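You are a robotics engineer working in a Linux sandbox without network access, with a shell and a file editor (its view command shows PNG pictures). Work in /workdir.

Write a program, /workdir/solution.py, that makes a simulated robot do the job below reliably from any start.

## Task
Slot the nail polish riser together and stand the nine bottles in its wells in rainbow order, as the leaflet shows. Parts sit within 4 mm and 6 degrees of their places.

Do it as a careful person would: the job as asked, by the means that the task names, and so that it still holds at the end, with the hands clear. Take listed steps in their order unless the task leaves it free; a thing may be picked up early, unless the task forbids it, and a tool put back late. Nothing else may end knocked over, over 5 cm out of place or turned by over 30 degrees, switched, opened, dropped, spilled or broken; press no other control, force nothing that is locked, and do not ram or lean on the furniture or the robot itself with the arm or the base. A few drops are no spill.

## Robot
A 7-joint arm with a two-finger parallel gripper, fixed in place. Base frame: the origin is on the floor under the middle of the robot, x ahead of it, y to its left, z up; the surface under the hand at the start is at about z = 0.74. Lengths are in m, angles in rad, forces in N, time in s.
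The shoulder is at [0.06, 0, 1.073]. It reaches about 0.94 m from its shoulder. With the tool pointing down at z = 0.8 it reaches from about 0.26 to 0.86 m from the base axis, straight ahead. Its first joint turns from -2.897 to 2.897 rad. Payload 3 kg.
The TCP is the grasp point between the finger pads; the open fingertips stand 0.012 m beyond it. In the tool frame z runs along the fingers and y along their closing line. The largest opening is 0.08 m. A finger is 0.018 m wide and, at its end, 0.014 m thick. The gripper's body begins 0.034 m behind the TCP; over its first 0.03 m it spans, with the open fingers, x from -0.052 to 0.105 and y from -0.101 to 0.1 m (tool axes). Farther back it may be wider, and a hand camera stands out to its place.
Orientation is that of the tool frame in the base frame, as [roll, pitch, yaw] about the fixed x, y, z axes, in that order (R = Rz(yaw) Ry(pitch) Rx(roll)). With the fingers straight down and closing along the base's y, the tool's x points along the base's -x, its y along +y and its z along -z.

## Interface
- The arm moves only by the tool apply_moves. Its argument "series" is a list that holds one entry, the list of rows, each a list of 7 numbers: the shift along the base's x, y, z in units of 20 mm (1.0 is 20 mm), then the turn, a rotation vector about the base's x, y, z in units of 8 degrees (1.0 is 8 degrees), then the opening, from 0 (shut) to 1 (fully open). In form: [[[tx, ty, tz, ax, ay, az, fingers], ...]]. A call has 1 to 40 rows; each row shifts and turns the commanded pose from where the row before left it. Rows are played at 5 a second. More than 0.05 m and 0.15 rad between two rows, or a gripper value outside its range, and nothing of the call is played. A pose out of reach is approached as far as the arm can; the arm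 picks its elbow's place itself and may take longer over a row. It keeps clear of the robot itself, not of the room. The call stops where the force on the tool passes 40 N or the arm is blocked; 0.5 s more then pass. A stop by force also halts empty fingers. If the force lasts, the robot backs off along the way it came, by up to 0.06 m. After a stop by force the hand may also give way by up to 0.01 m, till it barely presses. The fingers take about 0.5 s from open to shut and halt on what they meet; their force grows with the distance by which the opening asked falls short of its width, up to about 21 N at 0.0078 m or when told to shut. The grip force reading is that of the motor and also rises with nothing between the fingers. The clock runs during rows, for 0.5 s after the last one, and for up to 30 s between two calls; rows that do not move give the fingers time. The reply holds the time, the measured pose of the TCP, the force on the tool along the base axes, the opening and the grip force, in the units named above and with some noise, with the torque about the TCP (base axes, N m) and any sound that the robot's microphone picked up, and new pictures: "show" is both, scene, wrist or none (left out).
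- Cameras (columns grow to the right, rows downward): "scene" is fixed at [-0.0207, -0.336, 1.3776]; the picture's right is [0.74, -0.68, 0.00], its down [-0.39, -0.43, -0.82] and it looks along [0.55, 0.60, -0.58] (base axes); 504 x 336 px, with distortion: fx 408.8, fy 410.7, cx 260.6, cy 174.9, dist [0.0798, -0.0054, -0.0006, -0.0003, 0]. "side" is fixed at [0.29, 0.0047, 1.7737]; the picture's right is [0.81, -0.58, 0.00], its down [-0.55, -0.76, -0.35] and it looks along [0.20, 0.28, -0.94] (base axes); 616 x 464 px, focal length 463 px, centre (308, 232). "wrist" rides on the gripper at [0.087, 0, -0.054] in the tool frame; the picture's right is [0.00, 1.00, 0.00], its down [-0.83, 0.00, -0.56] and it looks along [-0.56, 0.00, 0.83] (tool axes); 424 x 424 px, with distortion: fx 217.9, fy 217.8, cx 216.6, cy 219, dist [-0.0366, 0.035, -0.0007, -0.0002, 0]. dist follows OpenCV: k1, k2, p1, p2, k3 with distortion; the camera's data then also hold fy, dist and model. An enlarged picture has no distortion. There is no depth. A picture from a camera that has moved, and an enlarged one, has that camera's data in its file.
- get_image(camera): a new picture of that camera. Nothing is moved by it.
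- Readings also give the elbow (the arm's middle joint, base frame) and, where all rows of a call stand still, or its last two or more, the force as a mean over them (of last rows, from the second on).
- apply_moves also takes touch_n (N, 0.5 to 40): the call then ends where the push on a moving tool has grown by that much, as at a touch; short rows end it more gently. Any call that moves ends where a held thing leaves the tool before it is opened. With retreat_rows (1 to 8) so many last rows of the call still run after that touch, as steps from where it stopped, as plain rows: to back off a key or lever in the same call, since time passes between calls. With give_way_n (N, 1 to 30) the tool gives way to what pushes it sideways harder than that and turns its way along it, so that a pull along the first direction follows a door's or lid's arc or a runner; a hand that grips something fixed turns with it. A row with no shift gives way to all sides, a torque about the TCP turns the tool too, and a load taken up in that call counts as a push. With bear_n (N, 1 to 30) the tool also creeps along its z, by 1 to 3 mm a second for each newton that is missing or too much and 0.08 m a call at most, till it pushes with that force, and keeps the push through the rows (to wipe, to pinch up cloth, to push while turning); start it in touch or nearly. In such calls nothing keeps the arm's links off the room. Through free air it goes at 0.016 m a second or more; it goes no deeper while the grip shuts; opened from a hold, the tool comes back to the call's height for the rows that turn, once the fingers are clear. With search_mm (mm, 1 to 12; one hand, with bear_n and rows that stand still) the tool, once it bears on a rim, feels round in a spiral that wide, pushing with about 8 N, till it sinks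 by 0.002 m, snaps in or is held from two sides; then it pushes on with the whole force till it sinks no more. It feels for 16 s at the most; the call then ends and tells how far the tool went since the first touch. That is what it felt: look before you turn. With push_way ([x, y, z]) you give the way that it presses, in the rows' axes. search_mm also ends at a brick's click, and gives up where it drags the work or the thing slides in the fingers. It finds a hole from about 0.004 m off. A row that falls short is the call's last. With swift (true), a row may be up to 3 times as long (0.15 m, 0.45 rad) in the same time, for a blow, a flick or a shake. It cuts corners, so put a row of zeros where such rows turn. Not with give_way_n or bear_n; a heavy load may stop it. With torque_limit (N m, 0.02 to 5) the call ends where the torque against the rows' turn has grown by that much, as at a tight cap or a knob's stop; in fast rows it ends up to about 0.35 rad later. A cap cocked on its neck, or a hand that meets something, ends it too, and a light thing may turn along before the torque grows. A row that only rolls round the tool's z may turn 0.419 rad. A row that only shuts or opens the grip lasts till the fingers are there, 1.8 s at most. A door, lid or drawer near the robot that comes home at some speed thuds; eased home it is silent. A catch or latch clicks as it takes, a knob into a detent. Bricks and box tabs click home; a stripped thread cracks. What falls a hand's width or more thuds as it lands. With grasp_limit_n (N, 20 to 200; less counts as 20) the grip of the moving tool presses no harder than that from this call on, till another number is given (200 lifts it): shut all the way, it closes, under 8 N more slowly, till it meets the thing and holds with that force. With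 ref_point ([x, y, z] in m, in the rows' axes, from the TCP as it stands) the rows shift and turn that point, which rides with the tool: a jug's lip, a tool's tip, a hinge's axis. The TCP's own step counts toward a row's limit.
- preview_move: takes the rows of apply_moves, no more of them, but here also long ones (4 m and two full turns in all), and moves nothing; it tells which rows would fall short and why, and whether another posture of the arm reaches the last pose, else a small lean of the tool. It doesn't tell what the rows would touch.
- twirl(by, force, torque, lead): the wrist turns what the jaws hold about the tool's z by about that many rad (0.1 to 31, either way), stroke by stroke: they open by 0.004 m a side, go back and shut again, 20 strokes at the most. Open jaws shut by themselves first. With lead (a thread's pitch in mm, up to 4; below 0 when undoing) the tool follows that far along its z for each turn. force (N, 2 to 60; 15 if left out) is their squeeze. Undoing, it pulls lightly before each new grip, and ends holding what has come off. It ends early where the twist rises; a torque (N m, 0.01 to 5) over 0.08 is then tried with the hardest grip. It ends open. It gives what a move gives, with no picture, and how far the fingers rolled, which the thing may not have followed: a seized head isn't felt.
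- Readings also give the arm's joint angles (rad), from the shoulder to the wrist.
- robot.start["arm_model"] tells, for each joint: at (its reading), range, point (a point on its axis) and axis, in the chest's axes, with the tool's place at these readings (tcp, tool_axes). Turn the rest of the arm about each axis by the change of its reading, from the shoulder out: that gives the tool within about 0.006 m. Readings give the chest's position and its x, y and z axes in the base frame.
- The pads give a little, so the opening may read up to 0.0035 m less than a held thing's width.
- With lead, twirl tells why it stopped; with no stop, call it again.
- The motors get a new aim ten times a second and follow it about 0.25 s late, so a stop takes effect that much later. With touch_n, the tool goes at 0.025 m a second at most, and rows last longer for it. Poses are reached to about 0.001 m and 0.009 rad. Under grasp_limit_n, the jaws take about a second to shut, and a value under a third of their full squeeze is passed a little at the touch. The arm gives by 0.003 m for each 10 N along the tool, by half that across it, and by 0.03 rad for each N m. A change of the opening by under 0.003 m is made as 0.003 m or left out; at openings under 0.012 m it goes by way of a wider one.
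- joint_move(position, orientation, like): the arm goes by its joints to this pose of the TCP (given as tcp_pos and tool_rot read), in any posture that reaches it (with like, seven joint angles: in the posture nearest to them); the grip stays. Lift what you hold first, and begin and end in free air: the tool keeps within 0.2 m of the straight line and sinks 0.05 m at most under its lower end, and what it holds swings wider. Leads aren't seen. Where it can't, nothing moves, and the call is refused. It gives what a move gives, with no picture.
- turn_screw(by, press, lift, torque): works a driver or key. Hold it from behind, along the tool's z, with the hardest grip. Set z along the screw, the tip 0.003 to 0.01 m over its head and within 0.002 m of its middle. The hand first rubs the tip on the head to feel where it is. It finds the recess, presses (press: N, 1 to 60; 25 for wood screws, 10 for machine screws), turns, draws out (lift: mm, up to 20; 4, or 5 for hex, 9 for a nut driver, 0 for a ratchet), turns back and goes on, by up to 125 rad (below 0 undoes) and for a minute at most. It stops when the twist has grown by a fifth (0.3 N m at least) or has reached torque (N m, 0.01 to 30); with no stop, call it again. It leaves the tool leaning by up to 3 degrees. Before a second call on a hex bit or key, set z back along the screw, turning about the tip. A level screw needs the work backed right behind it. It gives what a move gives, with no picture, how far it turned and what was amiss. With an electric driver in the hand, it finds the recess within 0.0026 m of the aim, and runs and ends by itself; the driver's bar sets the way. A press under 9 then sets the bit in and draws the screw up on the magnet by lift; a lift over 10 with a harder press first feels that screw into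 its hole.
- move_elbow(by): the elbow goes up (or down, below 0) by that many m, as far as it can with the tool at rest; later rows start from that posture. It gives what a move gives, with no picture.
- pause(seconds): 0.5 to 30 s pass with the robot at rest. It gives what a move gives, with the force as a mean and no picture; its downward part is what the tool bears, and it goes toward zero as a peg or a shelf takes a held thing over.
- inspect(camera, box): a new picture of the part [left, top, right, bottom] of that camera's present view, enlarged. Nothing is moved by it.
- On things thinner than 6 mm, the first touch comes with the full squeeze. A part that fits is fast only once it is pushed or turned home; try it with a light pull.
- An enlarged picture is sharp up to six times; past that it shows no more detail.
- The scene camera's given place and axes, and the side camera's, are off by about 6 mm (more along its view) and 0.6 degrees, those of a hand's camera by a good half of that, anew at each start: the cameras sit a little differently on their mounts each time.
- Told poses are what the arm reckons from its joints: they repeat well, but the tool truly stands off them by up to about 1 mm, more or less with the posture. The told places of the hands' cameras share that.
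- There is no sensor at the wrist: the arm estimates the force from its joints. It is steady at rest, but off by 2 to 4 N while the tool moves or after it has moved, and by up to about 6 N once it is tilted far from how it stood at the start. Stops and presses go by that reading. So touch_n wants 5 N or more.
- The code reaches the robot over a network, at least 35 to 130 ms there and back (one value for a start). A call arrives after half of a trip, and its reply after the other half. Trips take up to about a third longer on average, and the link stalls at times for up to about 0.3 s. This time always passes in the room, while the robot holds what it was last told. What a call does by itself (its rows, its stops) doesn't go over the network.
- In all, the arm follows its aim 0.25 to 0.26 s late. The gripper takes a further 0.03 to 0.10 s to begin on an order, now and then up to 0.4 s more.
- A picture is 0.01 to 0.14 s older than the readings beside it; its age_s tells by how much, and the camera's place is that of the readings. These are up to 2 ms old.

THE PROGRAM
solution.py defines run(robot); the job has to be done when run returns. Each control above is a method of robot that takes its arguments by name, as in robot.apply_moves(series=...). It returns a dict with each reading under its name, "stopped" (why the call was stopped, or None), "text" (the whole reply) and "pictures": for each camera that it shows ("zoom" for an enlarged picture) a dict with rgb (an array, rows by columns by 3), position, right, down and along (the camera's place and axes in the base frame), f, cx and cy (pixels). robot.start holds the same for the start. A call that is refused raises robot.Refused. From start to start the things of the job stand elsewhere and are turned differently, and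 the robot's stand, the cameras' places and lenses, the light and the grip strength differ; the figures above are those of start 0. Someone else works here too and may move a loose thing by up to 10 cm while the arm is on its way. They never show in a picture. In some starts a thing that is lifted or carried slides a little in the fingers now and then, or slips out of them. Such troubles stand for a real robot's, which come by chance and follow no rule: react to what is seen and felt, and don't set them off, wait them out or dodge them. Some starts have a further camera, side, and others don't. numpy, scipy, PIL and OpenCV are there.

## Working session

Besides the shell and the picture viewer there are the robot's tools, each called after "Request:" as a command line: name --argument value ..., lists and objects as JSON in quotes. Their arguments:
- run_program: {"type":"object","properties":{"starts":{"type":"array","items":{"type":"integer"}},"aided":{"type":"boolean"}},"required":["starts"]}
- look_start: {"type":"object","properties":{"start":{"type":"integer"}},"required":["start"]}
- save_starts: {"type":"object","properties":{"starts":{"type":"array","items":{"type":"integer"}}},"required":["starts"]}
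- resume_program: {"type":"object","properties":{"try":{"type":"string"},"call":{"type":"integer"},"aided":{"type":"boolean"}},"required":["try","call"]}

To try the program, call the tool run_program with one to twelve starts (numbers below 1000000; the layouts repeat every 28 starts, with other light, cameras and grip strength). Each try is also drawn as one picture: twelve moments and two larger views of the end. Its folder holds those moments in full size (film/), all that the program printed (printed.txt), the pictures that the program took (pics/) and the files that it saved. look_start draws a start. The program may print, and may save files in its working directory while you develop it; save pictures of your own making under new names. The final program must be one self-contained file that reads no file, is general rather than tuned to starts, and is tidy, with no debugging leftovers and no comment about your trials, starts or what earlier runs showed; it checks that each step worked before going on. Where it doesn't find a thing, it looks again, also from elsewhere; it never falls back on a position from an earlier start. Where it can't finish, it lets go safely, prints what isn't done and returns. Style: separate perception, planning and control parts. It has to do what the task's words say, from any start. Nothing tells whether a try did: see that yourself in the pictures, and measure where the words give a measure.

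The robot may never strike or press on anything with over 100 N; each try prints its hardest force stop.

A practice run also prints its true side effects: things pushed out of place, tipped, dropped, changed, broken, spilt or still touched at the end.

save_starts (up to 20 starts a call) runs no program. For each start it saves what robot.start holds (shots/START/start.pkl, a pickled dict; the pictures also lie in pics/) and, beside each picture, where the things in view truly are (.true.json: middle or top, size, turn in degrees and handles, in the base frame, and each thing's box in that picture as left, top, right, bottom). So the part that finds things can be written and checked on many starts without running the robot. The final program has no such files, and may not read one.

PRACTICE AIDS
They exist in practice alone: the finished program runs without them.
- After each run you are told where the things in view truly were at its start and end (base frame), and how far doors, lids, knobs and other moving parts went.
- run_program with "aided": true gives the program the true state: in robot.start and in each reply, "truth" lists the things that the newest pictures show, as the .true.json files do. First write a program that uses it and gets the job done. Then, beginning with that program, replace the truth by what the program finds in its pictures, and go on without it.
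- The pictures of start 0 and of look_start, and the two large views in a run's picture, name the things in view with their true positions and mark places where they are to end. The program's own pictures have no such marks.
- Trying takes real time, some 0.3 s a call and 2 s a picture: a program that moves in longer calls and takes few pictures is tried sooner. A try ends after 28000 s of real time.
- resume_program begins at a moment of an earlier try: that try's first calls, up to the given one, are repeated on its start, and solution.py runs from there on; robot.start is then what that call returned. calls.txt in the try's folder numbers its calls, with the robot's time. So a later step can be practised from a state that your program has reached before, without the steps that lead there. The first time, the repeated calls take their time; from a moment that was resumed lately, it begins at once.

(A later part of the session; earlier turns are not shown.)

```bash
cd /workdir; for r in 018_start24 021_start10 021_start19 021_start27; do echo "== $r"; grep -E "PRESS|SETBACK|PICK|INSP|STRAI|measure panel" runs/$r/trace.txt | cut -c1-190 | head -42; done
```

```text
== 018_start24
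  20    55 PICK panel 1 -> right panel cost 0.7 at [ 0.567 -0.221  0.803] tilt 0 pick [-0.  0.  0.] put [97.  0. -3.] open 16 real 249s
  22    78   measure panel 1 True m 0.85 n 184 [ 0.1 -0.4 -0.1 -0.1 -0.1 -0. ] err [-0.1 -0.  -0. ] tilt 0.1/0
  24    84   measure panel 1 True m 0.89 n 143 [-0.1 -0.   0.6 -0.  -0.1 -0.1] err [-0.1  0.2  0.6] tilt 0.2/0
  33    99   PRESS 7 height -3.1 [-0.   0.2 -3.1  0.1 -0.3 -0.1]
  36   102   measure panel 1 True m 0.67 n 192 [-0.7  0.2  0.2  0.2  0.8  0.2] err [ 0.4 -1.9  4.4] tilt 2.0/0
  36   102 PICK panel 2 -> left panel cost 2.0 at [ 0.567 -0.269  0.803] tilt 2 pick [-1. -0. -2.] put [96.  0. -3.] open 24 real 387s
  38   107   measure panel 2 True m 0.81 n 184 [-1.1 -0.5  0.4 -0.1  1.   0.6] err [-0.  -0.1  0.1] tilt 0.6/0
  40   112   measure panel 2 True m 0.79 n 148 [-0.5 -0.1  0.4 -0.   0.3  0.3] err [-0.   0.1  0.5] tilt 0.3/0
  49   126   PRESS 7 height -2.5 [ 0.1 -0.3 -2.5 -0.3 -0.3  0.1]
  52   130   measure panel 2 True m 0.76 n 200 [ 0.4  0.2 -0.1  0.2 -0.7  0. ] err [-0.2 -0.8  0.9] tilt 3.0/3
  52   130 PICK shelf 3 -> bottom shelf cost 0.2 at [0.437 0.444 0.754] tilt 2 pick [119.   2.  -1.] put [ 7. -2.  0.] open 62 real 488s
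  60   146   measure panel 1 True m 0.68 n 34 [ 0.1  0.   0.   0.  -0.1 -0. ] err [ 0.4  1.3 -1.9] tilt 1.7/3
  62   149 SETBACK the riser is no longer where it was
  75   175 PICK shelf 1 -> bottom shelf cost 0.4 at [0.665 0.42  0.756] tilt 0 pick [90. -0.  0.] put [187.   3.   1.] open 58 real 645s
  83   197   measure panel 1 True m 0.62 n 33 [ 0.1 -0.   0.   0.  -0.  -0. ] err [ 0.   0.5 -0.4] tilt 2.0/3
  88   204   PRESS 7 height 0.3 [ 0.1  0.1  0.3 -0.2  0.2 -0.2]
  91   208 PICK shelf 2 -> middle shelf cost 0.1 at [0.588 0.42  0.756] tilt 0 pick [90. -0.  0.] put [187.   3.   1.] open 62 real 767s
  99   225   measure panel 1 True m 0.70 n 34 [ 0.2  0.  -0.  -0.1 -0.1 -0. ] err [-0.1 -0.3  0.5] tilt 2.9/3
 104   232   PRESS 7 height 0.4 [-0.2  0.7  0.3 -0.2 -0.1 -0.1]
 107   236 PICK shelf 3 -> top shelf cost 0.5 at [0.437 0.444 0.754] tilt 3 pick [119.   2.  -2.] put [187.   3.   0.] open 62 real 887s
 120   259   PRESS 7 height -0.5 [ 0.3  1.  -0.5  0.2 -0.1  0.1]
 123   262 PICK orange -> orange cost 0.1 at [ 0.629 -0.156  0.788] tilt 0 pick [-44.  -0.  -0.] put [ 7. -3. -0.] open 34 real 1021s
 136   292   PRESS 7 height 1.5 [ 1.7 -0.2  1.5  0.  -0.8  0. ]
 139   296 PICK red -> red cost 0.7 at [ 0.528 -0.032  0.788] tilt 0 pick [-3. 10.  0.] put [ 7.  7. -0.] open 34 real 1135s
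 152   321   PRESS 7 height 0.7 [ 0.3  0.5  0.6  0.4 -0.7  0. ]
 155   325 PICK yellow -> yellow cost 1.5 at [0.396 0.001 0.78 ] tilt 0 pick [ 0. 10.  0.] put [ 7.  7. -0.] open 34 real 1230s
 162   339 SETBACK stopped in row 4: the held thing left the tool; the commanded pose is now the measured one
 167   349 PICK purple -> None cost 1.3 at [ 0.429 -0.088  0.781] tilt 1 pick [-12.   0.   0.] put [-90.   0.   0.] open 34 real 1313s
 181   399 PICK yellow -> yellow cost 5.6 at [ 0.396 -0.06   0.756] tilt 91 pick [ 87. -25.   0.] put [ 7. 63. -0.] open 34 real 1426s
 194   429   PRESS 7 height 2.3 [ 1.1  0.4  2.3 -0.1 -0.5  0. ]
 196   431   PRESS 14 height 2.2 [ 1.8 -0.1  2.1  0.4 -0.2 -0. ]
 199   435 PICK blue -> blue cost 0.7 at [ 0.462 -0.     0.781] tilt 0 pick [-0.  0. -0.] put [-68.  -0.   3.] open 34 real 1558s
 212   463   PRESS 7 height 0.6 [ 1.3  1.   0.5  0.  -0.5  0. ]
 215   466 PICK teal -> teal cost 1.2 at [ 0.616 -0.027  0.787] tilt 1 pick [-18. -10.   1.] put [ 83. -11.  -3.] open 34 real 1659s
 228   493   PRESS 7 height 0.8 [ 0.  -0.8  0.7 -0.1 -0.4  0. ]
 231   496 PICK green -> green cost 1.8 at [ 0.567 -0.157  0.788] tilt 1 pick [-0.  1. -0.] put [-83.  -0.   3.] open 34 real 1768s
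 244   522   PRESS 7 height 11.8 [-0.5  0.9 11.7 -0.2  0.3  0. ]
 249   526   PRESS 7 height 12.5 [ 0.2  0.9 12.5  0.3  0.2  0. ]
 254   530   PRESS 7 height 12.8 [-0.  -0.7 12.9 -0.1  0.3  0. ]
 259   534   PRESS 7 height 12.5 [ 0.6  1.2 12.5 -0.2 -0.1 -0. ]
 264   538   PRESS 7 height 13.1 [ 1.1  0.5 13.1  0.2  0.4 -0. ]
 269   541   PRESS 7 height 13.0 [-1.   1.2 13.   0.2  0.2  0. ]
== 021_start10
  20    51 PICK panel 2 -> right panel cost 0.4 at [ 0.568 -0.22   0.803] tilt 0 pick [0. 0. 0.] put [55. -0.  0.] open 16 real 259s
  22    76   measure panel 2 True m 0.88 n 187 [-0.3  0.2  0.4  0.5  0.1 -0.1] err [0.3 1.3 0.1] tilt 0.3/0
  24    80   measure panel 2 True m 0.91 n 143 [-0.2 -0.2  0.5 -0.2  0.   0. ] err [0.2 1.4 0.6] tilt 0.1/0
  33    94   PRESS 7 height 0.5 [ 0.3  0.6  0.5  0.   0.  -0.1]
  36    97   measure panel 2 True m 0.86 n 187 [ 0.4  0.8 -0.1  0.1 -0.1 -0.1] err [-0.2  0.6  0.3] tilt 0.3/0
  40   103 INSPECTED 2 views; base tilt 0.4 err [0.3 1.5 0.6] tilt 0.4/0 | right panel [ 0.4  0.2 -1.  -0.4  0.3 -0.2] 1
  40   103 PICK panel 1 -> left panel cost 0.1 at [ 0.568 -0.268  0.802] tilt 1 pick [-1.  0. -1.] put [55. -0. -0.] open 24 real 429s
  42   110   measure panel 1 True m 0.83 n 187 [-1.3  0.   0.3  0.3  0.8  0.4] err [ 0.3  1.3 -0.3] tilt 0.3/0
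  44   115   measure panel 1 True m 0.84 n 141 [-0.3 -0.6  0.4 -0.6  0.2  0.1] err [0.2 1.5 0.1] tilt 0.4/0
  53   130   PRESS 7 height 0.1 [-0.3 -0.1 -0.1  0.2 -0.  -0. ]
  56   133   measure panel 1 True m 0.83 n 210 [ 0.3  0.6  0.3  0.1  0.6 -0.1] err [0.9 0.1 0. ] tilt 0.5/1
  60   139 INSPECTED 2 views; base tilt 0.3 err [0.5 1.5 0.6] tilt 0.3/0 | left panel [-0.2  0.2  0.3 -0.3  0.2  0.2] | right panel [ 0.2  0.3 -0.7 -0.4  0.2 -0.1] 2
  60   139 PICK shelf 2 -> bottom shelf cost 0.0 at [0.705 0.337 0.757] tilt 0 pick [92. -0. -0.] put [-35.  -0.   0.] open 62 real 590s
  73   167   PRESS 7 height 0.4 [-0.1  0.2  0.2 -0.  -0.1  0.2]
  76   170 PICK shelf 1 -> middle shelf cost 0.0 at [0.589 0.423 0.756] tilt 0 pick [90. -0.  0.] put [-35.  -0.   0.] open 62 real 707s
  89   195   PRESS 7 height 0.6 [ 0.2 -0.4  0.3  0.  -0.1 -0. ]
  92   198 PICK shelf 3 -> top shelf cost 1.6 at [0.418 0.344 0.754] tilt 3 pick [-2. -3.  0.] put [-35.  -0.   0.] open 62 real 805s
 105   220   PRESS 7 height 0.5 [ 0.2  0.4  0.4 -0.   0.  -0.1]
 108   223 PICK orange -> orange cost 0.0 at [ 0.63  -0.155  0.788] tilt 0 pick [-14.   0.   0.] put [-35.  -0.   0.] open 34 real 918s
 121   245   PRESS 7 height 0.7 [0.2 0.5 0.6 0.1 0.1 0. ]
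== 021_start19
  20    53 PICK panel 2 -> right panel cost 0.4 at [ 0.616 -0.072  0.804] tilt 0 pick [-0. -0.  0.] put [114.  -0.   0.] open 16 real 251s
  22    79   measure panel 2 True m 0.81 n 187 [-0.2  0.4 -1.   0.   0.  -0.1] err [-0.6 -1.  -0.1] tilt 0.1/0
  24    84   measure panel 2 True m 0.84 n 144 [ 0.1  0.3  0.2 -0.1 -0.2 -0.1] err [-0.3 -0.9  0.2] tilt 0.1/0
  33    99   PRESS 7 height 1.2 [-0.1  0.2  0.8 -0.4  0.2 -0.2]
  36   104   measure panel 2 True m 0.80 n 184 [-0.6  0.1  0.4 -0.2 -0.  -0.1] err [-0.2 -0.4  0. ] tilt 0.3/0
  40   110 INSPECTED 2 views; base tilt 0.3 err [-0.4 -1.4  0.1] tilt 0.3/0 | right panel [ 0.   0.  -1.1 -0.1  0.7 -0.2] 1
  40   110 PICK panel 1 -> left panel cost 0.1 at [ 0.616 -0.12   0.803] tilt 1 pick [-1. -0. -1.] put [114.  -0.  -0.] open 24 real 445s
  42   120   measure panel 1 True m 0.81 n 182 [-0.7  0.5 -0.3 -0.2  0.3  0.4] err [-0.4 -1.  -0. ] tilt 0.3/0
  44   125   measure panel 1 True m 0.83 n 144 [ 0.3  0.1  0.4  0.  -0.1 -0.1] err [-0.3 -1.2  0.4] tilt 0.4/0
  53   140   PRESS 7 height -0.4 [-0.1 -0.1 -1.  -0.5  0.2 -0.1]
  56   144   measure panel 1 True m 0.82 n 182 [-0.2 -1.1  0.3 -0.2 -0.3  0.1] err [-0.5 -0.7 -0.5] tilt 0.4/0
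  60   150 INSPECTED 2 views; base tilt 0.3 err [ 0.1 -1.3 -0.2] tilt 0.3/0 | left panel [ 0.  -0.7  0.2 -0.8 -0.2  0.2] | right panel [-0.2 -0.2  0.2 -0.3  0.1 -0.1] 2
  60   150 PICK shelf 3 -> bottom shelf cost 0.5 at [0.503 0.575 0.751] tilt 5 pick [109.   2.  -5.] put [24.  0.  0.] open 62 real 621s
  62   160 SETBACK shelf 3 is no longer where it was
  68   178 PICK shelf 3 -> bottom shelf cost 0.3 at [0.44  0.604 0.748] tilt 1 pick [114.  -0.   1.] put [25. -0.  0.] open 62 real 694s
  76   196   measure panel 1 True m 0.88 n 32 [-0.  0.  0.  0.  0.  0.] err [-0.5 -0.7 -0.1] tilt 0.4/0
  81   204   PRESS 7 height 0.2 [ 1.2 -0.1 -0.1 -0.2 -0.1  0.2]
  84   207 PICK shelf 2 -> middle shelf cost 1.7 at [0.638 0.569 0.757] tilt 0 pick [90.  0. -0.] put [24. -0.  0.] open 62 real 821s
  92   223   measure panel 1 True m 0.74 n 31 [ 0.1 -0.  -0.  -0.   0.  -0. ] err [-0.2 -0.8 -0.2] tilt 0.2/0
  94   227   measure panel 1 True m 0.84 n 39 [ 0.2  0.  -0.  -0.  -0.1 -0. ] err [-0.3 -0.5 -0.1] tilt 0.3/0
  97   231   PRESS 7 height 0.6 [ 0.7 -0.6  0.  -0.4 -0.2 -0.2]
 100   234 PICK shelf 1 -> top shelf cost 4.9 at [0.715 0.569 0.757] tilt 1 pick [-90.  24.  -1.] put [24. 24.  0.] open 62 real 944s
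 113   261   PRESS 7 height 0.8 [ 1.1  0.4  0.5  0.  -0.2 -0. ]
 116   264 PICK orange -> orange cost 0.0 at [0.459 0.092 0.781] tilt 0 pick [11.  0.  0.] put [24. -0.  0.] open 34 real 1056s
 129   285   PRESS 7 height 1.6 [ 0.3  0.   1.5 -0.  -0.1  0. ]
== 021_start27
  20    53 PICK panel 2 -> right panel cost 0.3 at [0.582 0.282 0.802] tilt 0 pick [45.  0.  0.] put [132.   0.   0.] open 16 real 253s
  22    75   measure panel 2 True m 0.86 n 194 [ 0.   0.1 -0.1  0.1 -0.1 -0.1] err [-0.4 -1.3 -0.8] tilt 0.1/0
  24    80   measure panel 2 True m 0.87 n 138 [ 0.  -0.4  0.1 -0.2  0.   0.1] err [-0.5 -1.4 -0.7] tilt 0.2/0
  33    94   PRESS 7 height 0.4 [-0.1  0.2  0.2  0.1  0.2 -0.1]
  36    98   measure panel 2 True m 0.86 n 189 [ 0.   0.3 -0.2  0.2  0.  -0.1] err [ 0.8 -0.8 -1. ] tilt 0.2/0
  40   104 INSPECTED 2 views; base tilt 0.1 err [-0.  -0.5 -0.6] tilt 0.1/0 | right panel [ 0.1 -0.1 -0.3 -0.1 -0.1 -0.3] 1
  40   104 PICK panel 1 -> left panel cost 0.0 at [0.615 0.248 0.802] tilt 0 pick [45.  0.  0.] put [132.  -0.  -0.] open 24 real 425s
  42   112   measure panel 1 True m 0.87 n 192 [ 0.1  0.1  0.   0.1 -0.1 -0.1] err [ 0.4 -0.5 -0.8] tilt 0.1/0
  44   117   measure panel 1 True m 0.87 n 148 [-0.2 -0.1  0.6  0.  -0.   0.1] err [ 0.2 -0.4 -0.2] tilt 0.1/0
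  53   131   PRESS 7 height -3.2 [-0.5 -0.2 -3.4 -0.1  0.1 -0. ]
  57   136   measure panel 1 True m 0.88 n 192 [ 0.2  0.2  0.1 -0.   0.3 -0.1] err [ 1.1 -0.3 -1.1] tilt 0.2/0
  61   142 INSPECTED 2 views; base tilt 0.2 err [-0.1 -0.2 -0.9] tilt 0.2/0 | left panel [-0.5 -0.8  0.4 -0.5  0.2  0.2] | right panel [-0.1 -0.3 -0.1 -0.2 -0.  -0.2] 2
  61   142 PICK shelf 1 -> bottom shelf cost 0.3 at [0.147 0.753 0.756] tilt 0 pick [135.  -0.   0.] put [42. -0.  0.] open 58 real 592s
  74   170   PRESS 7 height 0.3 [ 1.   0.5 -0.  -0.1 -0.1  0.3]
  77   173 PICK shelf 3 -> middle shelf cost 0.1 at [0.092 0.699 0.756] tilt 1 pick [135.  -0.   1.] put [42. -0.  0.] open 62 real 699s
  85   189   measure panel 1 True m 0.82 n 26 [ 0.1  0.   0.   0.  -0.1 -0. ] err [ 0.1 -0.8 -1.3] tilt 0.5/0
  90   196   PRESS 7 height 0.4 [-0.2  0.5 -0.  -0.2 -0.2 -0. ]
  93   199 PICK shelf 2 -> top shelf cost 1.8 at [0.202 0.829 0.756] tilt 1 pick [118. -12.   1.] put [222. -12.  -0.] open 62 real 799s
 101   216   measure panel 2 True m 0.92 n 56 [-0.3  0.  -0.  -0.   0.1  0. ] err [-0.2 -0.5 -1.1] tilt 0.7/0
 106   224   PRESS 7 height 1.4 [-0.3  0.4  0.8  0.  -0.3  0.1]
 109   227 PICK orange -> orange cost 0.1 at [0.58  0.371 0.787] tilt 0 pick [3. 0. 0.] put [42.  0. -0.] open 34 real 924s
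 122   254   PRESS 7 height 1.2 [ 0.9  0.6  1.1  0.1 -0.4  0. ]
```

```bash
cd /workdir; cat dev/trace.py dev/build.sh dev/tr.py; cat src/25_fit.py
```

```text
# ---- dev tracing (not part of the final program) ----
import pickle as _pickle, time as _time, sys as _sys, traceback as _tb
_plain_run = run
_CAP = 1100
_FAULTS = {}
def run(robot):
    LOG = []; T0 = _time.time(); state = dict(n=0, clock=0, truth=None, job=None, pic=0)
    trace = open('trace.txt', 'w')
    def note(*a): print('%4d %5.0f' % (state['n'], state['clock']), *a, file=trace, flush=True)
    class Proxy:
        start = robot.start; Refused = robot.Refused
        def __getattr__(s, k):
            f = getattr(robot, k)
            def g(**kw):
                if k == 'apply_moves' and state.get('drop') is not None:
                    rows = kw['series'][0][:state.pop('drop')]; w = state['job'].arm.width
                    note('INJECT drop after', len(rows), 'rows'); state['n'] += 1
                    f(series=[rows + [[0] * 6 + [(w + .012) / .08]] * 3]); r = f(series=[[[0] * 7] * 3]); state['n'] += 1
                    r['stopped'] = 'injected: the held thing left the tool'; return r
                r = f(**kw); state['n'] += 1; state['clock'] = r.get('clock', state['clock'])
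                if k == 'inspect': state['truth'] = r.get('truth'); state['pic'] = state['n']
                if r.get('stopped') and (kw.get('touch_n') not in (6, 7, 14) or r.get('width') < 0.002): note('   stop:', r['stopped'], 'w', r.get('width'), 'F', r.get('wrist_force'))
                if 'sound' in r.get('text', '').lower() or 'heard' in r.get('text', '').lower(): note('   text:', [l for l in r['text'].split('\n') if 'sound' in l.lower() or 'heard' in l.lower()])
                return r
            return g
    SH = {'riser base': BASE, 'stepped side panel': PANEL, 'riser shelf': SHELF, 'polish bottle': BOTTLE}
    def err(th):
        tr = [t for t in (state['truth'] or []) if SH.get(t['name']) is th.shape]
        if not tr: return ''
        t = min(tr, key=lambda t: np.linalg.norm(th.middle - t['centre']))
        return 'err %s tilt %.1f/%s' % (((th.middle - t['centre']) / MM).round(1), tilt_of(th.pose) / DEG, t.get('tilt'))
    def rel(a, b):
        d = inverse(a) @ b; return np.r_[d[:3, 3] / MM, turn_of(d) / DEG].round(1)
    np.set_printoptions(suppress=True, linewidth=200)
    def wrap(cls, name, before=None, after=None):
        f = getattr(cls, name)
        def g(self, *a, **k):
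            c = before(self, *a, **k) if before else None
            r = f(self, *a, **k)
            if after: after(self, r, c, *a, **k)
            return r
        setattr(cls, name, g)
    def snap():
        w = state['job'].world
        return dict(felt=w.felt, things=[(t.name, t.pose.copy(), t.lost) for t in [w.base] + w.parts], seated={p.name: t.name for p, t in w.seated.items()}, held=w.held and w.held.name, hold=w.hold,
                    clutter={k: (t.pose, t.shape.corners.min(0), t.shape.corners.max(0)) for k, t in w.clutter.items()})
    def looked(self, v, c, *a, **k):
        v.n = state['pic']
        who = [f.name for f in _tb.extract_stack() if f.name not in ('g', 'looked', 'look', 'close_look')][-1]
        LOG.append(dict(n=v.n, who=who, tool=v.tool, width=self.width, truth=state['truth'], world=snap(), mount=self.camera.mount, grey=self.camera.grey))
    wrap(Job, '__init__', before=lambda s, r: state.update(job=s))
    wrap(Arm, 'look', after=looked)
    G = globals(); plain_fit = G['fit']
    def fit2(*a, **k):
        state['fit'] = r = plain_fit(*a, **k); return r
    G['fit'] = fit2
    def fs(): return 'm %.2f n %d' % (state['fit'].match, state['fit'].count)
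    wrap(World, 'measure', before=lambda s, p, *a, **k: p.pose, after=lambda s, r, c, p, v, sp, doubt=1: note('  measure', p.name, r, fs(), rel(c, p.pose), err(p)) if (r is False and doubt) or (len(v) == 1 and r and 'review' not in [f.name for f in _tb.extract_stack()]) else None)
    wrap(World, 'measure_riser', before=lambda s, *a, **k: s.base.pose, after=lambda s, r, c, v, sp: note('  riser', r, fs(), rel(c, s.base.pose), err(s.base)))
    wrap(World, 'measure_hold', before=lambda s, v: s.hold, after=lambda s, r, c, v: note('  hold', r, fs(), rel(np.eye(4), s.hold @ inverse(c)), err(s.held)))
    wrap(World, 'find', after=lambda s, r, c, *a, **k: note('find -> missing', [t.name for t in s.missing()]))
    wrap(Lookout, 'survey', after=lambda s, r, c: note('surveyed; mount', rel(np.eye(4), s.arm.camera.mount), 'real %.0fs' % (_time.time() - T0)))
    wrap(Handler, 'pick', before=lambda s, m: note('PICK', m.part.name, '->', m.place and m.place.name, 'cost %.1f' % m.cost, 'at', m.part.middle.round(3), 'tilt %.0f' % (tilt_of(m.part.pose) / DEG), 'pick', (tool_angles(m.pick.tool) / DEG).round(), 'put', (tool_angles(m.put.tool) / DEG).round(), 'open %.0f' % (m.pick.opening / MM), 'real %.0fs' % (_time.time() - T0)))
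    wrap(Handler, 'straighten', before=lambda s, m: note('STRAIGHTEN', m.part.name, rel(m.put.part, m.part.pose)))
    wrap(World, 'inspect', after=lambda s, r, c, v: note('INSPECTED', len(v), 'views; base tilt %.1f' % (tilt_of(s.base.pose) / DEG), err(s.base), *['| %s %s' % (p.name, rel(s.base.pose @ p.pose, aligned(t.shape, t.pose, s.base.pose @ p.pose))) for p, t in s.seated.items() if t.shape is not BOTTLE], len(s.seated)))
    wrap(Handler, 'carry', before=lambda s, m: note('PUT', m.part.name, '->', m.place and m.place.name))
    wrap(Handler, 'press', after=lambda s, r, c, seat, off, f: note('  PRESS', f, 'height %.1f' % (r / MM), rel(seat, aligned(s.world.held.shape, s.world.held.pose, seat))))
    faults = list(_FAULTS.get(tuple(np.round(robot.start['pictures']['scene']['position'], 4)), [])); counts = {}
    def inject(s, m):
        kind = 'bottle' if m.part.shape is BOTTLE else m.part.name[:5]
        counts[kind] = counts.get(kind, 0) + 1
        for ft in faults:
            if ft[1:3] == (kind, counts[kind]):
                if ft[0] == 'drop': state['drop'] = ft[3]
                if ft[0] == 'shift':
                    w = s.world; note('INJECT shift', ft[3]); w.carry_along(w.riser(), shifted(w.base.pose, (*ft[3], 0)))
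    wrap(Handler, 'pick', after=lambda s, r, c, m: inject(s, m))
    def capped(s):
        if any(ft[0] == 'end' and len(s.world.seated) >= ft[1] and not s.world.missing() for ft in faults): raise Stuck('dev end')
        if state['clock'] > _CAP: raise Stuck('dev cap')
    wrap(Job, 'step', before=capped)
    wrap(Job, 'recover', before=lambda s: note('SETBACK', _sys.exc_info()[1]))
    try:
        _plain_run(Proxy())
    except Exception:
        note(_tb.format_exc()); print(_tb.format_exc()[-1500:])
    import resource; note('END real %.0fs cpu %.0fs mem %d' % (_time.time() - T0, _time.process_time(), resource.getrusage(0).ru_maxrss / 1024))
    _pickle.dump(dict(log=LOG, end=snap(), start={k: v for k, v in robot.start.items() if k != 'pictures'}), open('trace.pkl', 'wb'))
#!/bin/bash
cd /workdir
if [ "$1" = final ]; then cat src/*.py > solution.py; else cat src/*.py dev/trace.py > solution.py; fi
python -c "import ast;ast.parse(open('solution.py').read())" && python -m pyflakes solution.py 2>/dev/null | head
from lib import *
import json
def trace(run):
    d=glob.glob('/workdir/runs/%s'%run)[0]; T=pickle.load(open(d+'/trace.pkl','rb')); T['dir']=d
    T['by']={l['n']:l for l in T['log']}
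    for l,f in zip(T['log'],sorted(glob.glob(d+'/pics/*_zoom.png'),key=lambda f:int(f.split('/')[-1].split('_')[0]))): l['file']=f[:-4]
    return T
def world_of(sn):
    W=World(sn['felt'])
    for t,(n,p,lost) in zip([W.base]+W.parts,sn['things']): t.pose,t.lost=frame_of(p[:3,3],*p[:3,:3].T),lost
    for k,(p,lo,hi) in sn['clutter'].items():
        W.clutter[k]=Thing(k,HOLDER if k=='holder' else Shape([box(*zip(lo/MM,hi/MM),12)]),p)
    W.held=next((t for t in W.parts if t.name==sn['held']),None); W.hold=sn['hold']
    W.by={t.name:t for t in [W.base]+W.parts}
    if 'seated' in sn: W.seated={p:W.by[sn['seated'][p.name]] for p in PLACES if p.name in sn['seated']}
    else: W.note_places()
    return W
def pic(T,n,kind='zoom'):
    f=T['by'][n]['file']; p=json.load(open(f+'.json')); p['rgb']=cv2.imread(f+'.png')[...,::-1].copy(); return p
def view(T,n,W=None,cam=None):
    l=T['by'][n]; W=W or world_of(l['world']); last=T['log'][-1]
    v=View(pic(T,n),cam or Camera(last['mount'],last['grey']),l['tool'],l['width'],W.load(l['tool'])); v.truth=l['truth']; v.n=n
    return v,W


DIRECTIONS = 8


def edge_distances(view):
    """For each of several directions, every pixel's distance from an edge of the picture that faces that way."""
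    if "edges" not in view.cache:
        smooth = cv2.GaussianBlur(view.image, (0, 0), 0.8)
        gain = 160 / (cv2.GaussianBlur(smooth.mean(-1), (0, 0), 3) + 40)
        slopes = np.stack([cv2.Sobel(smooth, cv2.CV_32F, *order) * gain[..., None] for order in ((1, 0), (0, 1))])
        channel = (slopes ** 2).sum(0).argmax(-1)
        dx, dy = np.take_along_axis(slopes, channel[None, ..., None], -1)[..., 0]
        edges = cv2.Canny(dx.astype(np.int16), dy.astype(np.int16), 20, 36, L2gradient=True) > 0
        facing = np.arctan2(dy, dx)
        layers = []
        for direction in np.arange(DIRECTIONS) * np.pi / DIRECTIONS:
            chosen = edges & (np.cos(2 * (facing - direction)) > np.cos(2 * np.pi / DIRECTIONS))
            layers.append(cv2.distanceTransform((~chosen).astype(np.uint8), cv2.DIST_L2, 3))
        view.cache["edges"] = np.minimum(np.stack(layers), 255).astype(np.uint8)
    return view.cache["edges"]


def in_sight(view, points, things, margin):
    """Which points no thing hides from the view."""
    seen = np.ones(len(points), bool)
    for thing in things if len(points) else ():
        rays, offset = unit(points - view.eye), thing.middle - view.eye
        if np.linalg.norm(np.cross(rays, offset), axis=1).min() < thing.shape.radius + 2 * MM:
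            back = inverse(thing.pose)
            for solid in thing.shape.solids:
                seen &= ~solid.blocks(moved(back, view.eye), moved(back, points), margin)
    return seen


class Outline:
    """The samples of a thing's edges that a view should show, with their places and normals in the picture."""

    def __init__(self, view, thing, others, held=False):
        edges, rotation = open_edges(thing, others), thing.pose[:3, :3]
        points = moved(thing.pose, edges[:, POINT])
        toward = (view.eye - points) @ rotation
        face, flank = ((edges[:, side] * toward).sum(1) > 0 for side in (FACE, FLANK))
        keep = (face != flank) | (face & flank & (edges[:, CREASE] > 0))
        self.possible = max(keep.sum(), 1)
        pixels = view.project(points)
        keep &= (sample(view.free if held else view.clear, pixels) > 0.99)
        keep &= ((pixels > 4) & (pixels < view.size - 5)).all(1)
        keep[keep] = in_sight(view, points[keep], [thing], -0.7 * MM) & in_sight(view, points[keep], others, 1 * MM)
        edges, points, self.pixels = edges[keep], points[keep], pixels[keep]
        self.view, self.local, self.bright = view, edges[:, POINT], edges[:, BRIGHT] > 0
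        self.scale = view.f / np.linalg.norm(points - view.eye, axis=1)
        self.tangents = unit(view.project(points + 1e-4 * edges[:, TANGENT] @ rotation.T) - self.pixels)
        self.normals = self.tangents[:, ::-1] * (1, -1)
        onto_face = edges[:, FACE] * (edges[:, FACE] * edges[:, FLANK]).sum(1, keepdims=True) - edges[:, FLANK]
        side = ((view.project(points + 1e-4 * onto_face @ rotation.T) - self.pixels) * self.normals).sum(1)
        self.normals *= np.where(side < 0, -1, 1)[:, None]
        self.slack = 0.6 + 0.3 * MM * self.scale

    def __len__(self):
        return len(self.local)

    def nearness(self, poses, blur):
        """For each pose of the thing, how many of the samples then lie near a like edge of the picture."""
        stride = max(1, len(self) // 120)
        local = self.local[::stride]
        pixels = np.round(self.view.project(local @ poses[:, :3, :3].transpose(0, 2, 1) + poses[:, None, :3, 3]))
        columns, rows = np.moveaxis(np.clip(pixels, 0, self.view.size - 1).astype(int), -1, 0)
        facing = np.round(yaw_of(self.normals[::stride].T) / np.pi * DIRECTIONS).astype(int) % DIRECTIONS
        gaps = edge_distances(self.view)[facing, rows, columns]
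        return np.maximum(0, 1 - gaps / (1.5 + blur * self.scale[::stride])).sum(1) * stride

    def measure(self):
        """Finds the steps in the picture across each sample: how far off they lie and how distinct they are."""
        offsets = np.arange(-9, 10) * np.maximum(self.slack, 1)[:, None] * 0.7
        along = np.array([-1.4, 0, 1.4])[:, None, None, None] * self.tangents[:, None]
        profiles = sample(self.view.image, self.pixels[:, None] + offsets[..., None] * self.normals[:, None] + along)
        profiles = profiles.mean(0)
        slopes = gaussian_filter1d(profiles, 1.0, axis=1, order=1) / 0.7
        strength = np.sqrt((slopes ** 2).mean(-1)) * 160 / (profiles.mean((1, 2))[:, None] + 40)
        strength *= ~self.bright[:, None] | (slopes.sum(-1) > 0)
        before, at, after = strength[:, :-2], strength[:, 1:-1], strength[:, 2:]
        peak = (at > before) & (at >= after)
        between = 0.5 * (after - before) / np.maximum(2 * at - before - after, 1e-6)
        self.steps = offsets[:, 1:-1] + peak * between * (offsets[:, 1:2] - offsets[:, :1])
        self.strength = peak * at
        return self

    def misses(self, pose, tolerance):
        """With the thing at `pose`: each sample's way to its best step (in units of its slack), and its weight."""
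        shifts = self.shifts(pose)
        gaps = (self.steps - shifts[:, None]) / self.slack[:, None]
        weights = ramp(self.strength, 1.2, 4) * np.exp(-0.5 * (gaps / tolerance) ** 2)
        best = (weights * np.minimum(self.strength, 25) ** 0.5).argmax(1)[:, None]
        return np.take_along_axis(gaps, best, 1)[:, 0], np.take_along_axis(weights, best, 1)[:, 0]

    def shifts(self, pose):
        return ((self.view.project(moved(pose, self.local)) - self.pixels) * self.normals).sum(1)


@dataclass
class Fit:
    """A pose fitted to pictures: the share of the edges in sight that `match`, the share `shown`, and their `count`."""
    pose: np.ndarray
    match: float = 0.0
    shown: float = 0.0
    count: int = 0


def outlines_of(thing, views, others, held=False):
    others = [other for other in others if other.name != thing.name]
    return [outline for view in views if len(outline := Outline(view, thing, others, held)) >= 8]


def settle(unknowns, outlines, pose_for, tolerances):
    """Least squares over the unknowns, each with a prior of 0 +- 1, that bring the outlines onto their steps."""
    def shifts(values):
        pose = pose_for(values)
        return np.concatenate([outline.shifts(pose) / outline.slack for outline in outlines])

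    here = shifts(unknowns)
    rates = np.column_stack([(shifts(unknowns + 1e-3 * step) - here) / 1e-3 for step in np.eye(len(unknowns))])
    for tolerance in tolerances:
        pose = pose_for(unknowns)
        gaps, weights = np.hstack([outline.misses(pose, tolerance) for outline in outlines])
        weighted = rates.T * weights / 2
        unknowns = unknowns + np.linalg.solve(weighted @ rates + np.eye(len(unknowns)), weighted @ gaps - unknowns)
    return unknowns


def fit(thing, views, others, spread, frame=None, held=False):
    """Fits a thing to the views' edges. `spread`: its doubt along (mm) and about (degrees) the axes of `frame`."""
    frame = flat_pose(*thing.middle, yaw_of(thing.pose[:3, 0])) if frame is None else frame
    spread = np.asarray(spread, float) * np.repeat([MM, DEG], 3)
    relative = inverse(frame) @ thing.pose

    def pose_for(values):
        steps = np.atleast_2d(values) * spread
        poses = np.tile(np.eye(4), (len(steps), 1, 1))
        poses[:, :3, :3], poses[:, :3, 3] = Rotation.from_rotvec(steps[:, 3:]).as_matrix(), steps[:, :3]
        return (frame @ poses @ relative).reshape(np.shape(values)[:-1] + (4, 4))

    def refined(values):
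        for tolerances in ((2.0, 1.5, 1.5, 1.0), (1.0, 0.8, 0.8)):
            outlines = [outline.measure() for outline in outlines_of(thing.at(pose_for(values)), views, others, held)]
            if not outlines:
                return Fit(thing.pose)
            values = settle(values, outlines, pose_for, tolerances)
        weights = np.concatenate([outline.misses(pose_for(values), 1.0)[1] for outline in outlines])
        shown = max(len(outline) / outline.possible for outline in outlines)
        return Fit(pose_for(values), weights.mean(), shown, len(weights))

    random = np.random.default_rng(0)
    sway = np.linalg.norm(spread[:3]) + thing.shape.radius * np.linalg.norm(spread[3:])
    swarm, width = np.zeros((1, 6)), 1.0
    while width * sway > 1 * MM and (outlines := outlines_of(thing.at(pose_for(swarm[0])), views, others, held)):
        count = 1500 if width == 1 else 500
        swarm = np.vstack([swarm, swarm[random.integers(len(swarm), size=count)] + width * random.normal(size=(count, 6))])
        scores = sum(outline.nearness(pose_for(swarm), 0.3 * width * sway) for outline in outlines)
        scores = scores / sum(map(len, outlines)) - 0.003 * (swarm ** 2).sum(1)
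        swarm, width = swarm[np.argsort(-scores)[:25]], width * 0.55
    near, far = refined(np.zeros(6)), refined(swarm[0])
    return far if far.match > near.match + 0.01 else near


def refit(thing, views, others, spread):
    """As `fit`; where that isn't convincing, the thing may have rocked or been nudged, and is sought more widely."""
    result = fit(thing, views, others, spread)
    if result.count >= 25 and result.match < 0.8:
        wider = fit(thing, views, others, np.maximum(spread, (5, 5, 3, 3, 3, 3)))
        if wider.count > 80 and wider.match > max(result.match + 0.08, thing.shape.match + 0.05):
            return wider
    return result


def calibrate(thing, views, others):
    """The camera's true place on the hand against its told one, from views of one thing taken from all sides."""
    seen = [fit(thing, [view], others, (6, 6, 4, 1.5, 1.5, 2)) for view in views]
    pairs = [(view, one) for view, one in zip(views, seen) if one.match > 0.55 and one.shown > 0.5]
    if len(pairs) < 4:
        return None
    outlines = [outlines_of(thing.at(one.pose), [view], others)[0].measure() for view, one in pairs]
    aims = [outline.misses(one.pose, 0.8) for outline, (_, one) in zip(outlines, pairs)]
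    spread = np.array([4 * MM] * 3 + [0.4 * DEG] * 3 + [10 * MM] * 3 + [3 * DEG] * 3)

    def residuals(values):
        mount, change = (pose_of(*part) for part in (values * spread).reshape(2, 2, 3))
        rows = [values]
        for outline, (gaps, weights) in zip(outlines, aims):
            view = outline.view
            pose = view.pose @ inverse(view.told @ mount) @ thing.pose @ change
            rows.append((outline.shifts(pose) / outline.slack - gaps) * np.sqrt(weights / 2))
        return np.concatenate(rows)

    result = least_squares(residuals, np.zeros(12), loss="soft_l1")
    if np.sqrt(np.mean(result.fun[12:] ** 2)) > 0.8:
        return None
    return pose_of(*(result.x[:6] * spread[:6]).reshape(2, 3))
```

```bash
cd /workdir; grep -vE "^ +[0-9]+ +[0-9]+ +(hold|riser) True" runs/021_start6/trace.txt | cut -c1-200 | tail -40; ls runs/021_start6/film
```

```text
  48   129 SETBACK injected: the held thing left the tool
  53   144   measure teal False m 0.24 n 218 [ 0. -0.  0. -0. -0. -0.] err [  2.3 -40.4  16.6] tilt 0.4/76
  53   144 find -> missing ['teal']
  65   172 find -> missing ['teal']
  75   208 find -> missing ['teal']
  85   242 find -> missing ['teal']
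  85   242 PICK panel 1 -> right panel cost 1.7 at [0.576 0.395 0.804] tilt 1 pick [-0. -1. -1.] put [ 0. -0. -0.] open 24 real 848s
  87   264   measure panel 1 True m 0.70 n 67 [0.1 0.7 0.1 0.  0.  0. ] err [-1.2 -0.1  0.1] tilt 1.4/0
  89   269   measure panel 1 True m 0.78 n 16 [ 0.2 -0.1 -0.4 -0.3  0.  -0.1] err [-1.1 -0.3 -0.3] tilt 1.2/0
  91   272 PUT panel 1 -> right panel
  94   278    stop: stopped in row 8: the force on the tool changed by as much as was asked; the commanded pose now lies on the row's line, as far along as the tool got w 0.0079 F [0.1, 0.3, 2.2]
  94   278 SETBACK stopped in row 8: the force on the tool changed by as much as was asked; the commanded pose now lies on the row's line, as far along as the tool got
  98   285   measure panel 2 False m 0.31 n 399 [ 0. -0.  0. -0. -0.  0.] err [-103.6  254.5   26.1] tilt 0.3/94
  98   285   measure panel 2 False m 0.32 n 375 [0. 0. 0. 0. 0. 0.] err [-103.6  254.5   26.1] tilt 0.3/94
  98   285 INSPECTED 2 views; base tilt 0.1 err [-0.5 -0.7 -0.3] tilt 0.1/0 0
 102   296 find -> missing ['teal']
 104   329   measure panel 2 True m 0.88 n 171 [-0.7 -0.3  0.1 -0.3 -0.  -0.7] err [-0.6 -1.  -1.6] tilt 94.2/94
 114   346 find -> missing ['teal']
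 124   378 find -> missing ['teal']
 134   408 find -> missing ['teal']
 134   408 PUT panel 1 -> None
 142   439   measure panel 1 True m 0.88 n 184 [ 0.3  0.8 -0.4  0.2  0.2 -0. ] err [-1.2 -0.1 -1.1] tilt 0.2/0
 142   439 PICK panel 1 -> left panel cost 0.5 at [ 0.439 -0.129  0.789] tilt 0 pick [-90.  -0.   0.] put [ 0. -0. -0.] open 24 real 1695s
 144   456   measure panel 1 True m 0.85 n 186 [ 0.2 -0.2 -0.1 -0.2 -0.1 -0.2] err [-1.3 -0.1 -1.2] tilt 0.1/0
 146   461   measure panel 1 True m 0.87 n 158 [-0.2 -0.1  0.6  0.1 -0.1  0. ] err [-1.   0.2 -0.6] tilt 0.1/0
 148   464 PUT panel 1 -> left panel
 155   476   PRESS 7 height 0.6 [-0.6  0.   0.5  0.  -0.1 -0.1]
 158   480   measure panel 1 True m 0.85 n 188 [-0.4  0.1  0.  -0.1 -0.  -0. ] err [-0.4 -0.5 -1. ] tilt 0.1/0
 162   486 INSPECTED 2 views; base tilt 0.3 err [-0.5 -0.8 -0.6] tilt 0.3/0 | left panel [-0.7  0.2 -1.5 -0.2 -0.5 -0. ] 1
 166   523 find -> missing ['teal']
 176   548 find -> missing ['teal']
 186   585 find -> missing ['teal']
 196   619 find -> missing ['teal']
 196   619 SETBACK the next part can't be seen or can't be got at
 200   659 find -> missing ['teal']
 210   684 find -> missing ['teal']
 220   720 find -> missing ['teal']
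 230   755 find -> missing ['teal']
 230   755 SETBACK the next part can't be seen or can't be got at
 230   755 END real 2628s cpu 458s mem 240
00_0s.png
01_19s.png
02_84s.png
03_104s.png
04_137s.png
05_165s.png
06_242s.png
07_296s.png
08_430s.png
09_519s.png
10_655s.png
11_756s.png
```

```bash
cd /workdir; cat src/30_find.py
```

```text
# Against the grey felt: each polish's hue, how far a hue may differ from it (degrees), and its chroma.
PAINTS = {"red": (0, 15, 0.4), "orange": (19, 11, 0.55), "yellow": (48, 11, 0.55), "green": (118, 40, 0.2),
          "teal": (181, 25, 0.25), "blue": (231, 22, 0.36), "purple": (275, 24, 0.28), "pink": (329, 19, 0.28)}


def warmth(image):
    """How much redder than blue each pixel is: high for wood, near zero for felt."""
    return (image[..., 0] - image[..., 2]) / (image.sum(-1) + 30)


def tint(view, name):
    """How far each pixel looks like a polish, "white" plastic, a white "ridge" or a "hollow" in wood: 0 to 1."""
    def surroundings(image, operation, span):
        size = int(span * view.f / (view.eye[2] - TABLE_Z)) | 1
        return np.maximum(cv2.morphologyEx(image, operation, np.ones((size, size), np.uint8)), 0.01)

    if name not in view.cache:
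        hue, saturation, value = cv2.split(cv2.cvtColor(view.image / view.camera.grey, cv2.COLOR_RGB2HSV))
        chroma = saturation * value
        woody = ramp(np.abs(hue - 33), 30, 15) * ramp(saturation, 0.08, 0.18)
        if name == "white":
            likeness = ramp(value, 1.05, 1.35) * ramp(chroma, 0.32, 0.22) * (1 - woody)
        elif name == "ridge":
            likeness = tint(view, "white") * ramp(value / surroundings(value, cv2.MORPH_OPEN, 20 * MM), 1.1, 1.3)
        elif name == "hollow":
            likeness = woody * ramp(value / surroundings(value, cv2.MORPH_CLOSE, 45 * MM), 0.86, 0.68)
        elif name == "black":
            likeness = ramp(value, 0.78, 0.52) * ramp(chroma, 0.18, 0.11)
        else:
            middle, width, vivid = PAINTS[name]
            likeness = ramp(np.abs((hue - middle + 180) % 360 - 180), width, 0.55 * width)
            likeness *= ramp(chroma, 0.6 * vivid, vivid)
        view.cache[name] = likeness
    return view.cache[name]


def find_felt(views):
    """The felt board, as the grey rectangle with wood around it: its pose, +y away from the robot, and a score."""
    grid = Grid(np.eye(4), (-0.8, 1.5), (-1.4, 1.4), 10 * MM)
    warm, shown = grid.blend(views, lambda view: cv2.GaussianBlur(warmth(view.image), (0, 0), 1.0), TABLE_Z + 4 * MM)
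    rim = FELT.edges[::2]
    inner, outer = rim[:, POINT] - 15 * MM * rim[:, FLANK], rim[:, POINT] + 15 * MM * rim[:, FLANK]
    near = np.linalg.norm(grid.points(0)[..., :2], axis=-1) < 1.0
    best = (-1, None)
    for yaw in np.arange(0, 180, 1.5) * DEG:
        layers = zip(*(grid.gather(image, offsets, yaw) for image in (warm, shown) for offsets in (inner, outer)))
        score = near * sum(np.clip((wood - felt) / 0.06, -1, 1) * a * b for felt, wood, a, b in layers) / len(rim)
        if score.max() > best[0]:
            best = (score.max(), grid.pose(*np.unravel_index(score.argmax(), score.shape), TABLE_Z, yaw))
    score, pose = best
    return (pose if pose[:2, 1] @ pose[:2, 3] > 0 else pose @ flat_pose(0, 0, 0, np.pi)), score


def felt_grey(views, felt):
    """The felt's colour in these views: that of its pixels which are neither wood nor polish."""
    grid = Grid(felt, (-0.42, 0.42), (-0.15, 0.15), 5 * MM)
    colours = np.vstack([image[shown > 0] for image, shown in (grid.redraw(v, v.image, FELT_Z) for v in views)])
    warm = warmth(colours)
    return np.median(colours[np.abs(warm - np.percentile(warm, 30)) < 0.01], axis=0).astype(np.float32)


def table_grid(felt, cell=3 * MM):
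    return Grid(felt, TABLE_X, TABLE_Y, cell)


def find_cloth(views, felt):
    """The cloth, as a block round the red area that is too large for a bottle; None if there is none."""
    grid = table_grid(felt, 6 * MM)
    red = grid.blend(views, lambda view: tint(view, "red"), TABLE_Z + 30 * MM)[0] > 0.4
    red = cv2.morphologyEx(cv2.dilate(red.astype(np.uint8), None), cv2.MORPH_OPEN, np.ones((12, 12), np.uint8))
    rows, columns = np.nonzero(red)
    if not len(rows):
        return None
    xs, ys = (ticks[[found.min(), found.max()]] / MM for ticks, found in ((grid.xs, columns), (grid.ys, rows)))
    return Thing("cloth", Shape([box(xs, ys, (0, 70), 12)]), felt)


@dataclass
class Pattern:
    """How a part that rests in a certain way is spotted: a tint, and points (mm) with and without it."""
    tint: str
    marked: list
    plain: list
    rest: np.ndarray = field(default_factory=pose_of)
    turn: float = np.pi


def spots(xs, ys, zs):
    return list(itertools.product(xs, ys, zs))


def standing_panel():
    tops = [(y + dy, z + dz) for y, z in zip(STEP_Y / MM, TREAD_Z / MM) for dy, dz in ((-17, 0), (-3, 15), (3, 15), (17, 0))]
    return Pattern("ridge", [(0, y, z) for y, z in tops], [(x, y, z) for x in (-13, 13) for y, z in tops],
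                   shifted(resting(PANEL, 0, 0), UP * HOLDER_FLOOR), 2 * np.pi)


def fallen_panel(about_x, about_y, end_up=0):
    tops = [(y + dy, z + dz) for y, z in zip(STEP_Y / MM, TREAD_Z / MM) for dy, dz in ((-17, 0), (0, 15), (17, 0))]
    inside = [(y, z - 6) for y, z in tops] + [(y, 6) for y in range(-68, 69, 34)] + [(68, 30), (68, 55)]
    outside = [(y, z + 9) for y, z in tops] + [(y, -9) for y in range(-68, 69, 34)] + [(84, 20), (84, 60), (-84, 12)]
    return Pattern("white", [(0, y, z) for y, z in inside], [(0, y, z) for y, z in outside],
                   resting(PANEL, about_x, about_y, end_up), 2 * np.pi)


def shelf_pattern(about_x, about_y):
    wells, z = spots((-68, -52, -8, 8, 52, 68), (-8, 8), [16]), 16
    if abs(about_x) > 90:
        wells, z = [], 0
    return Pattern("hollow", wells + spots((-105, 105), (-4, 0, 4), [z]),
                   spots((-88, -30, 30, 88), (-14, 0, 14), [z]) + spots((-105, 105), (-16, 16), [z]),
                   resting(SHELF, about_x, about_y), 2 * np.pi if about_y or about_x % 180 else np.pi)


# How each shape usually rests, and how else it may have come to rest after a fall.
PATTERNS = {
    BASE: [Pattern("hollow", spots((-105, 105), range(-66, 67, 22), [16]),
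                   spots((-116, -93, 93, 116), range(-66, 67, 33), [16]) + spots((-105, 105), (-82, 82), [16]))],
    SHELF: [shelf_pattern(0, 0)],
    PANEL: [standing_panel(), fallen_panel(0, -90), fallen_panel(0, 90)],
}
ODD_PATTERNS = {
    BASE: [],
    SHELF: [shelf_pattern(*turns) for turns in ((180, 0), (0, 11), (0, 22), (0, 33), (25, 0), (55, 0), (85, 0),
                                                (25, 15), (-25, 15), (180, 11), (180, 22))],
    PANEL: [fallen_panel(0, side * lean, end_up) for side in (-1, 1)
            for lean, end_up in ((20, 0), (45, 0), (70, 0), (110, 0), (90, -22), (90, 22), (60, -22), (60, 22))],
}


def scan(views, grid, pattern, level, count, taken=()):
    """The poses on this level, outside the things `taken`, at which the pattern shows best; with their scores."""
    points = moved(pattern.rest, np.array(pattern.marked + pattern.plain) * MM)
    weights = np.repeat([1 / len(pattern.marked), -1 / len(pattern.plain)], [len(pattern.marked), len(pattern.plain)])
    heights = np.round(points[:, 2] / (4 * MM)) * 4 * MM
    layers = {z: grid.blend(views, lambda view: tint(view, pattern.tint), level + z)[0] for z in set(heights)}
    yaws = np.arange(0, pattern.turn, 3 * DEG)
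    scores = np.array([sum(float(weight) * layer for z, image in layers.items() for weight, layer in
                           zip(weights[heights == z], grid.gather(image, points[heights == z], yaw))) for yaw in yaws])
    best, found = scores.max(0), []
    promising = best > 0.15
    best[promising] *= room_at(grid.points(level + heights.mean())[promising], taken) > 9 * MM
    for _ in range(count):
        row, column = np.unravel_index(best.argmax(), best.shape)
        found.append((best[row, column], grid.pose(row, column, level, yaws[scores[:, row, column].argmax()]) @ pattern.rest))
        cv2.circle(best, (int(column), int(row)), int(20 * MM / grid.cell), -1, -1)
    return [(score, pose) for score, pose in found if score > 0.15]


def overlaps(thing, others):
    """Whether the thing would take up room that another one has."""
    return any(gap_between(thing, other) < -3.5 * MM for other in others if other.name != thing.name)


def find_parts(shape, views, felt, others, count, levels=(FELT_Z - 2 * MM,), odd=False):
    """The poses of up to `count` parts of this shape that aren't among the other things; if `odd`, of fallen ones."""
    def is_new(pose, things):
        return not any(thing.shape is shape and distance(thing.pose, pose) < 15 * MM for thing in things)

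    patterns, tries, least, spread = ((ODD_PATTERNS, 3, 0.3, (5, 5, 7, 10, 10, 4)) if odd else
                                      (PATTERNS, 10, 0.5, (3, 3, 4, 3, 3, 3)))
    candidates, found = [], []
    for pattern, level in itertools.product(patterns[shape], levels):
        for score, pose in scan(views, table_grid(felt), pattern, level, tries, others if odd else ()):
            if score > least and is_new(pose, others):
                result = fit(Thing("part", shape, pose), views, others, spread)
                if result.match > shape.match and result.shown > 0.3:
                    candidates.append((score * result.match, result.pose))
    for _, pose in sorted(candidates, key=lambda candidate: -candidate[0]):
        part = Thing("part %d" % len(found), shape, pose)
        if len(found) < count and is_new(pose, others + found) and not overlaps(part, others + found):
            found.append(part)
    return [part.pose for part in found]


def holder_under(panels):
    """The pose of the holder, if these two panels stand in it; else None."""
    first, second = panels
    offset = inverse(first) @ second
    if np.abs(np.abs(offset[:3, 3]) - (48 * MM, 0, 0)).max() > 10 * MM or max(tilt_of(first), tilt_of(second)) > 8 * DEG:
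        return None
    middle = moved(first, (offset[0, 3] / 2, 10 * MM, 0))
    return flat_pose(middle[0], middle[1], FELT_Z, yaw_of(first[:3, 0]))


def bottle_colours(bottle, views, others):
    """How well the views show the bottle's polish where its body would be, and white where its cap would be."""
    others = [other for other in others if other.name != bottle.name]
    seen = []
    for name, local, screens in ((bottle.name, BODY_POINTS, [CAP]), ("white", CAP_POINTS, [CAP_DOT, BOTTLE.solids[0]])):
        points, values = moved(bottle.pose, local), [[0.3]]
        for view in views:
            eye, pixels = moved(inverse(bottle.pose), view.eye), view.project(points)
            clear = (sample(view.clear, pixels) > 0.99) & in_sight(view, points, others, 1 * MM)
            for screen in screens:
                clear &= ~screen.blocks(eye, local, 1 * MM)
            values.append(sample(tint(view, name), pixels[clear]))
        seen.append(np.concatenate(values).mean())
    return seen


def bottle_attitudes(middle, level):
    """The ways a bottle can lean or lie with the middle of its body over this point."""
    for tilt, out in itertools.product(np.array([20, 42, 65, 90]) * DEG, spokes(24)):
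        axis = out * np.sin(tilt) + UP * np.cos(tilt)
        foot = middle - 18 * MM * axis
        yield axis_pose((foot[0], foot[1], level + BOTTLE_RADIUS * np.sin(tilt)), axis)


def bottle_credit(bottle, match, views, others):
    """How sure it is that this bottle is where a fit with this match has put it."""
    body, cap = bottle_colours(bottle, views, others)
    return match * ramp(body, 0.15, 0.5) * ramp(cap, 0.3, 0.65)


def find_bottle(colour, views, felt, others, levels=(FELT_Z - 3 * MM,)):
    """The pose of the bottle of this colour, or None."""
    others = [other for other in others if other.name != colour]
    disc = [(*point[:2], 18) for point in np.vstack([spokes(8) * 11, spokes(4) * 5])]
    pattern = Pattern(colour, disc, [(*point[:2], 18) for point in spokes(12) * 34], turn=DEG)
    places = [pose for level in levels for _, pose in scan(views, table_grid(felt), pattern, level, 10, others)]
    guesses = itertools.chain([(places, 4)], ((bottle_attitudes(place[:3, 3], place[2, 3]), 9) for place in places[:6]))
    best = (0.45, None)
    for poses, sway in guesses:
        rated = [(np.prod(bottle_colours(Thing(colour, BOTTLE, pose), views, [])), pose) for pose in poses]
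        for rating, pose in sorted(rated, key=lambda entry: -entry[0])[:3]:
            if rating > 0.1 and best[0] < 0.6:
                result = fit(Thing(colour, BOTTLE, pose), views, others, (4, 4, 4, sway, sway, sway))
                bottle = Thing(colour, BOTTLE, result.pose)
                credit = bottle_credit(bottle, result.match, views, others)
                if credit > best[0] and not overlaps(bottle, others):
                    best = (credit, result.pose)
        if best[0] >= 0.6:
            break
    return best[1]
```

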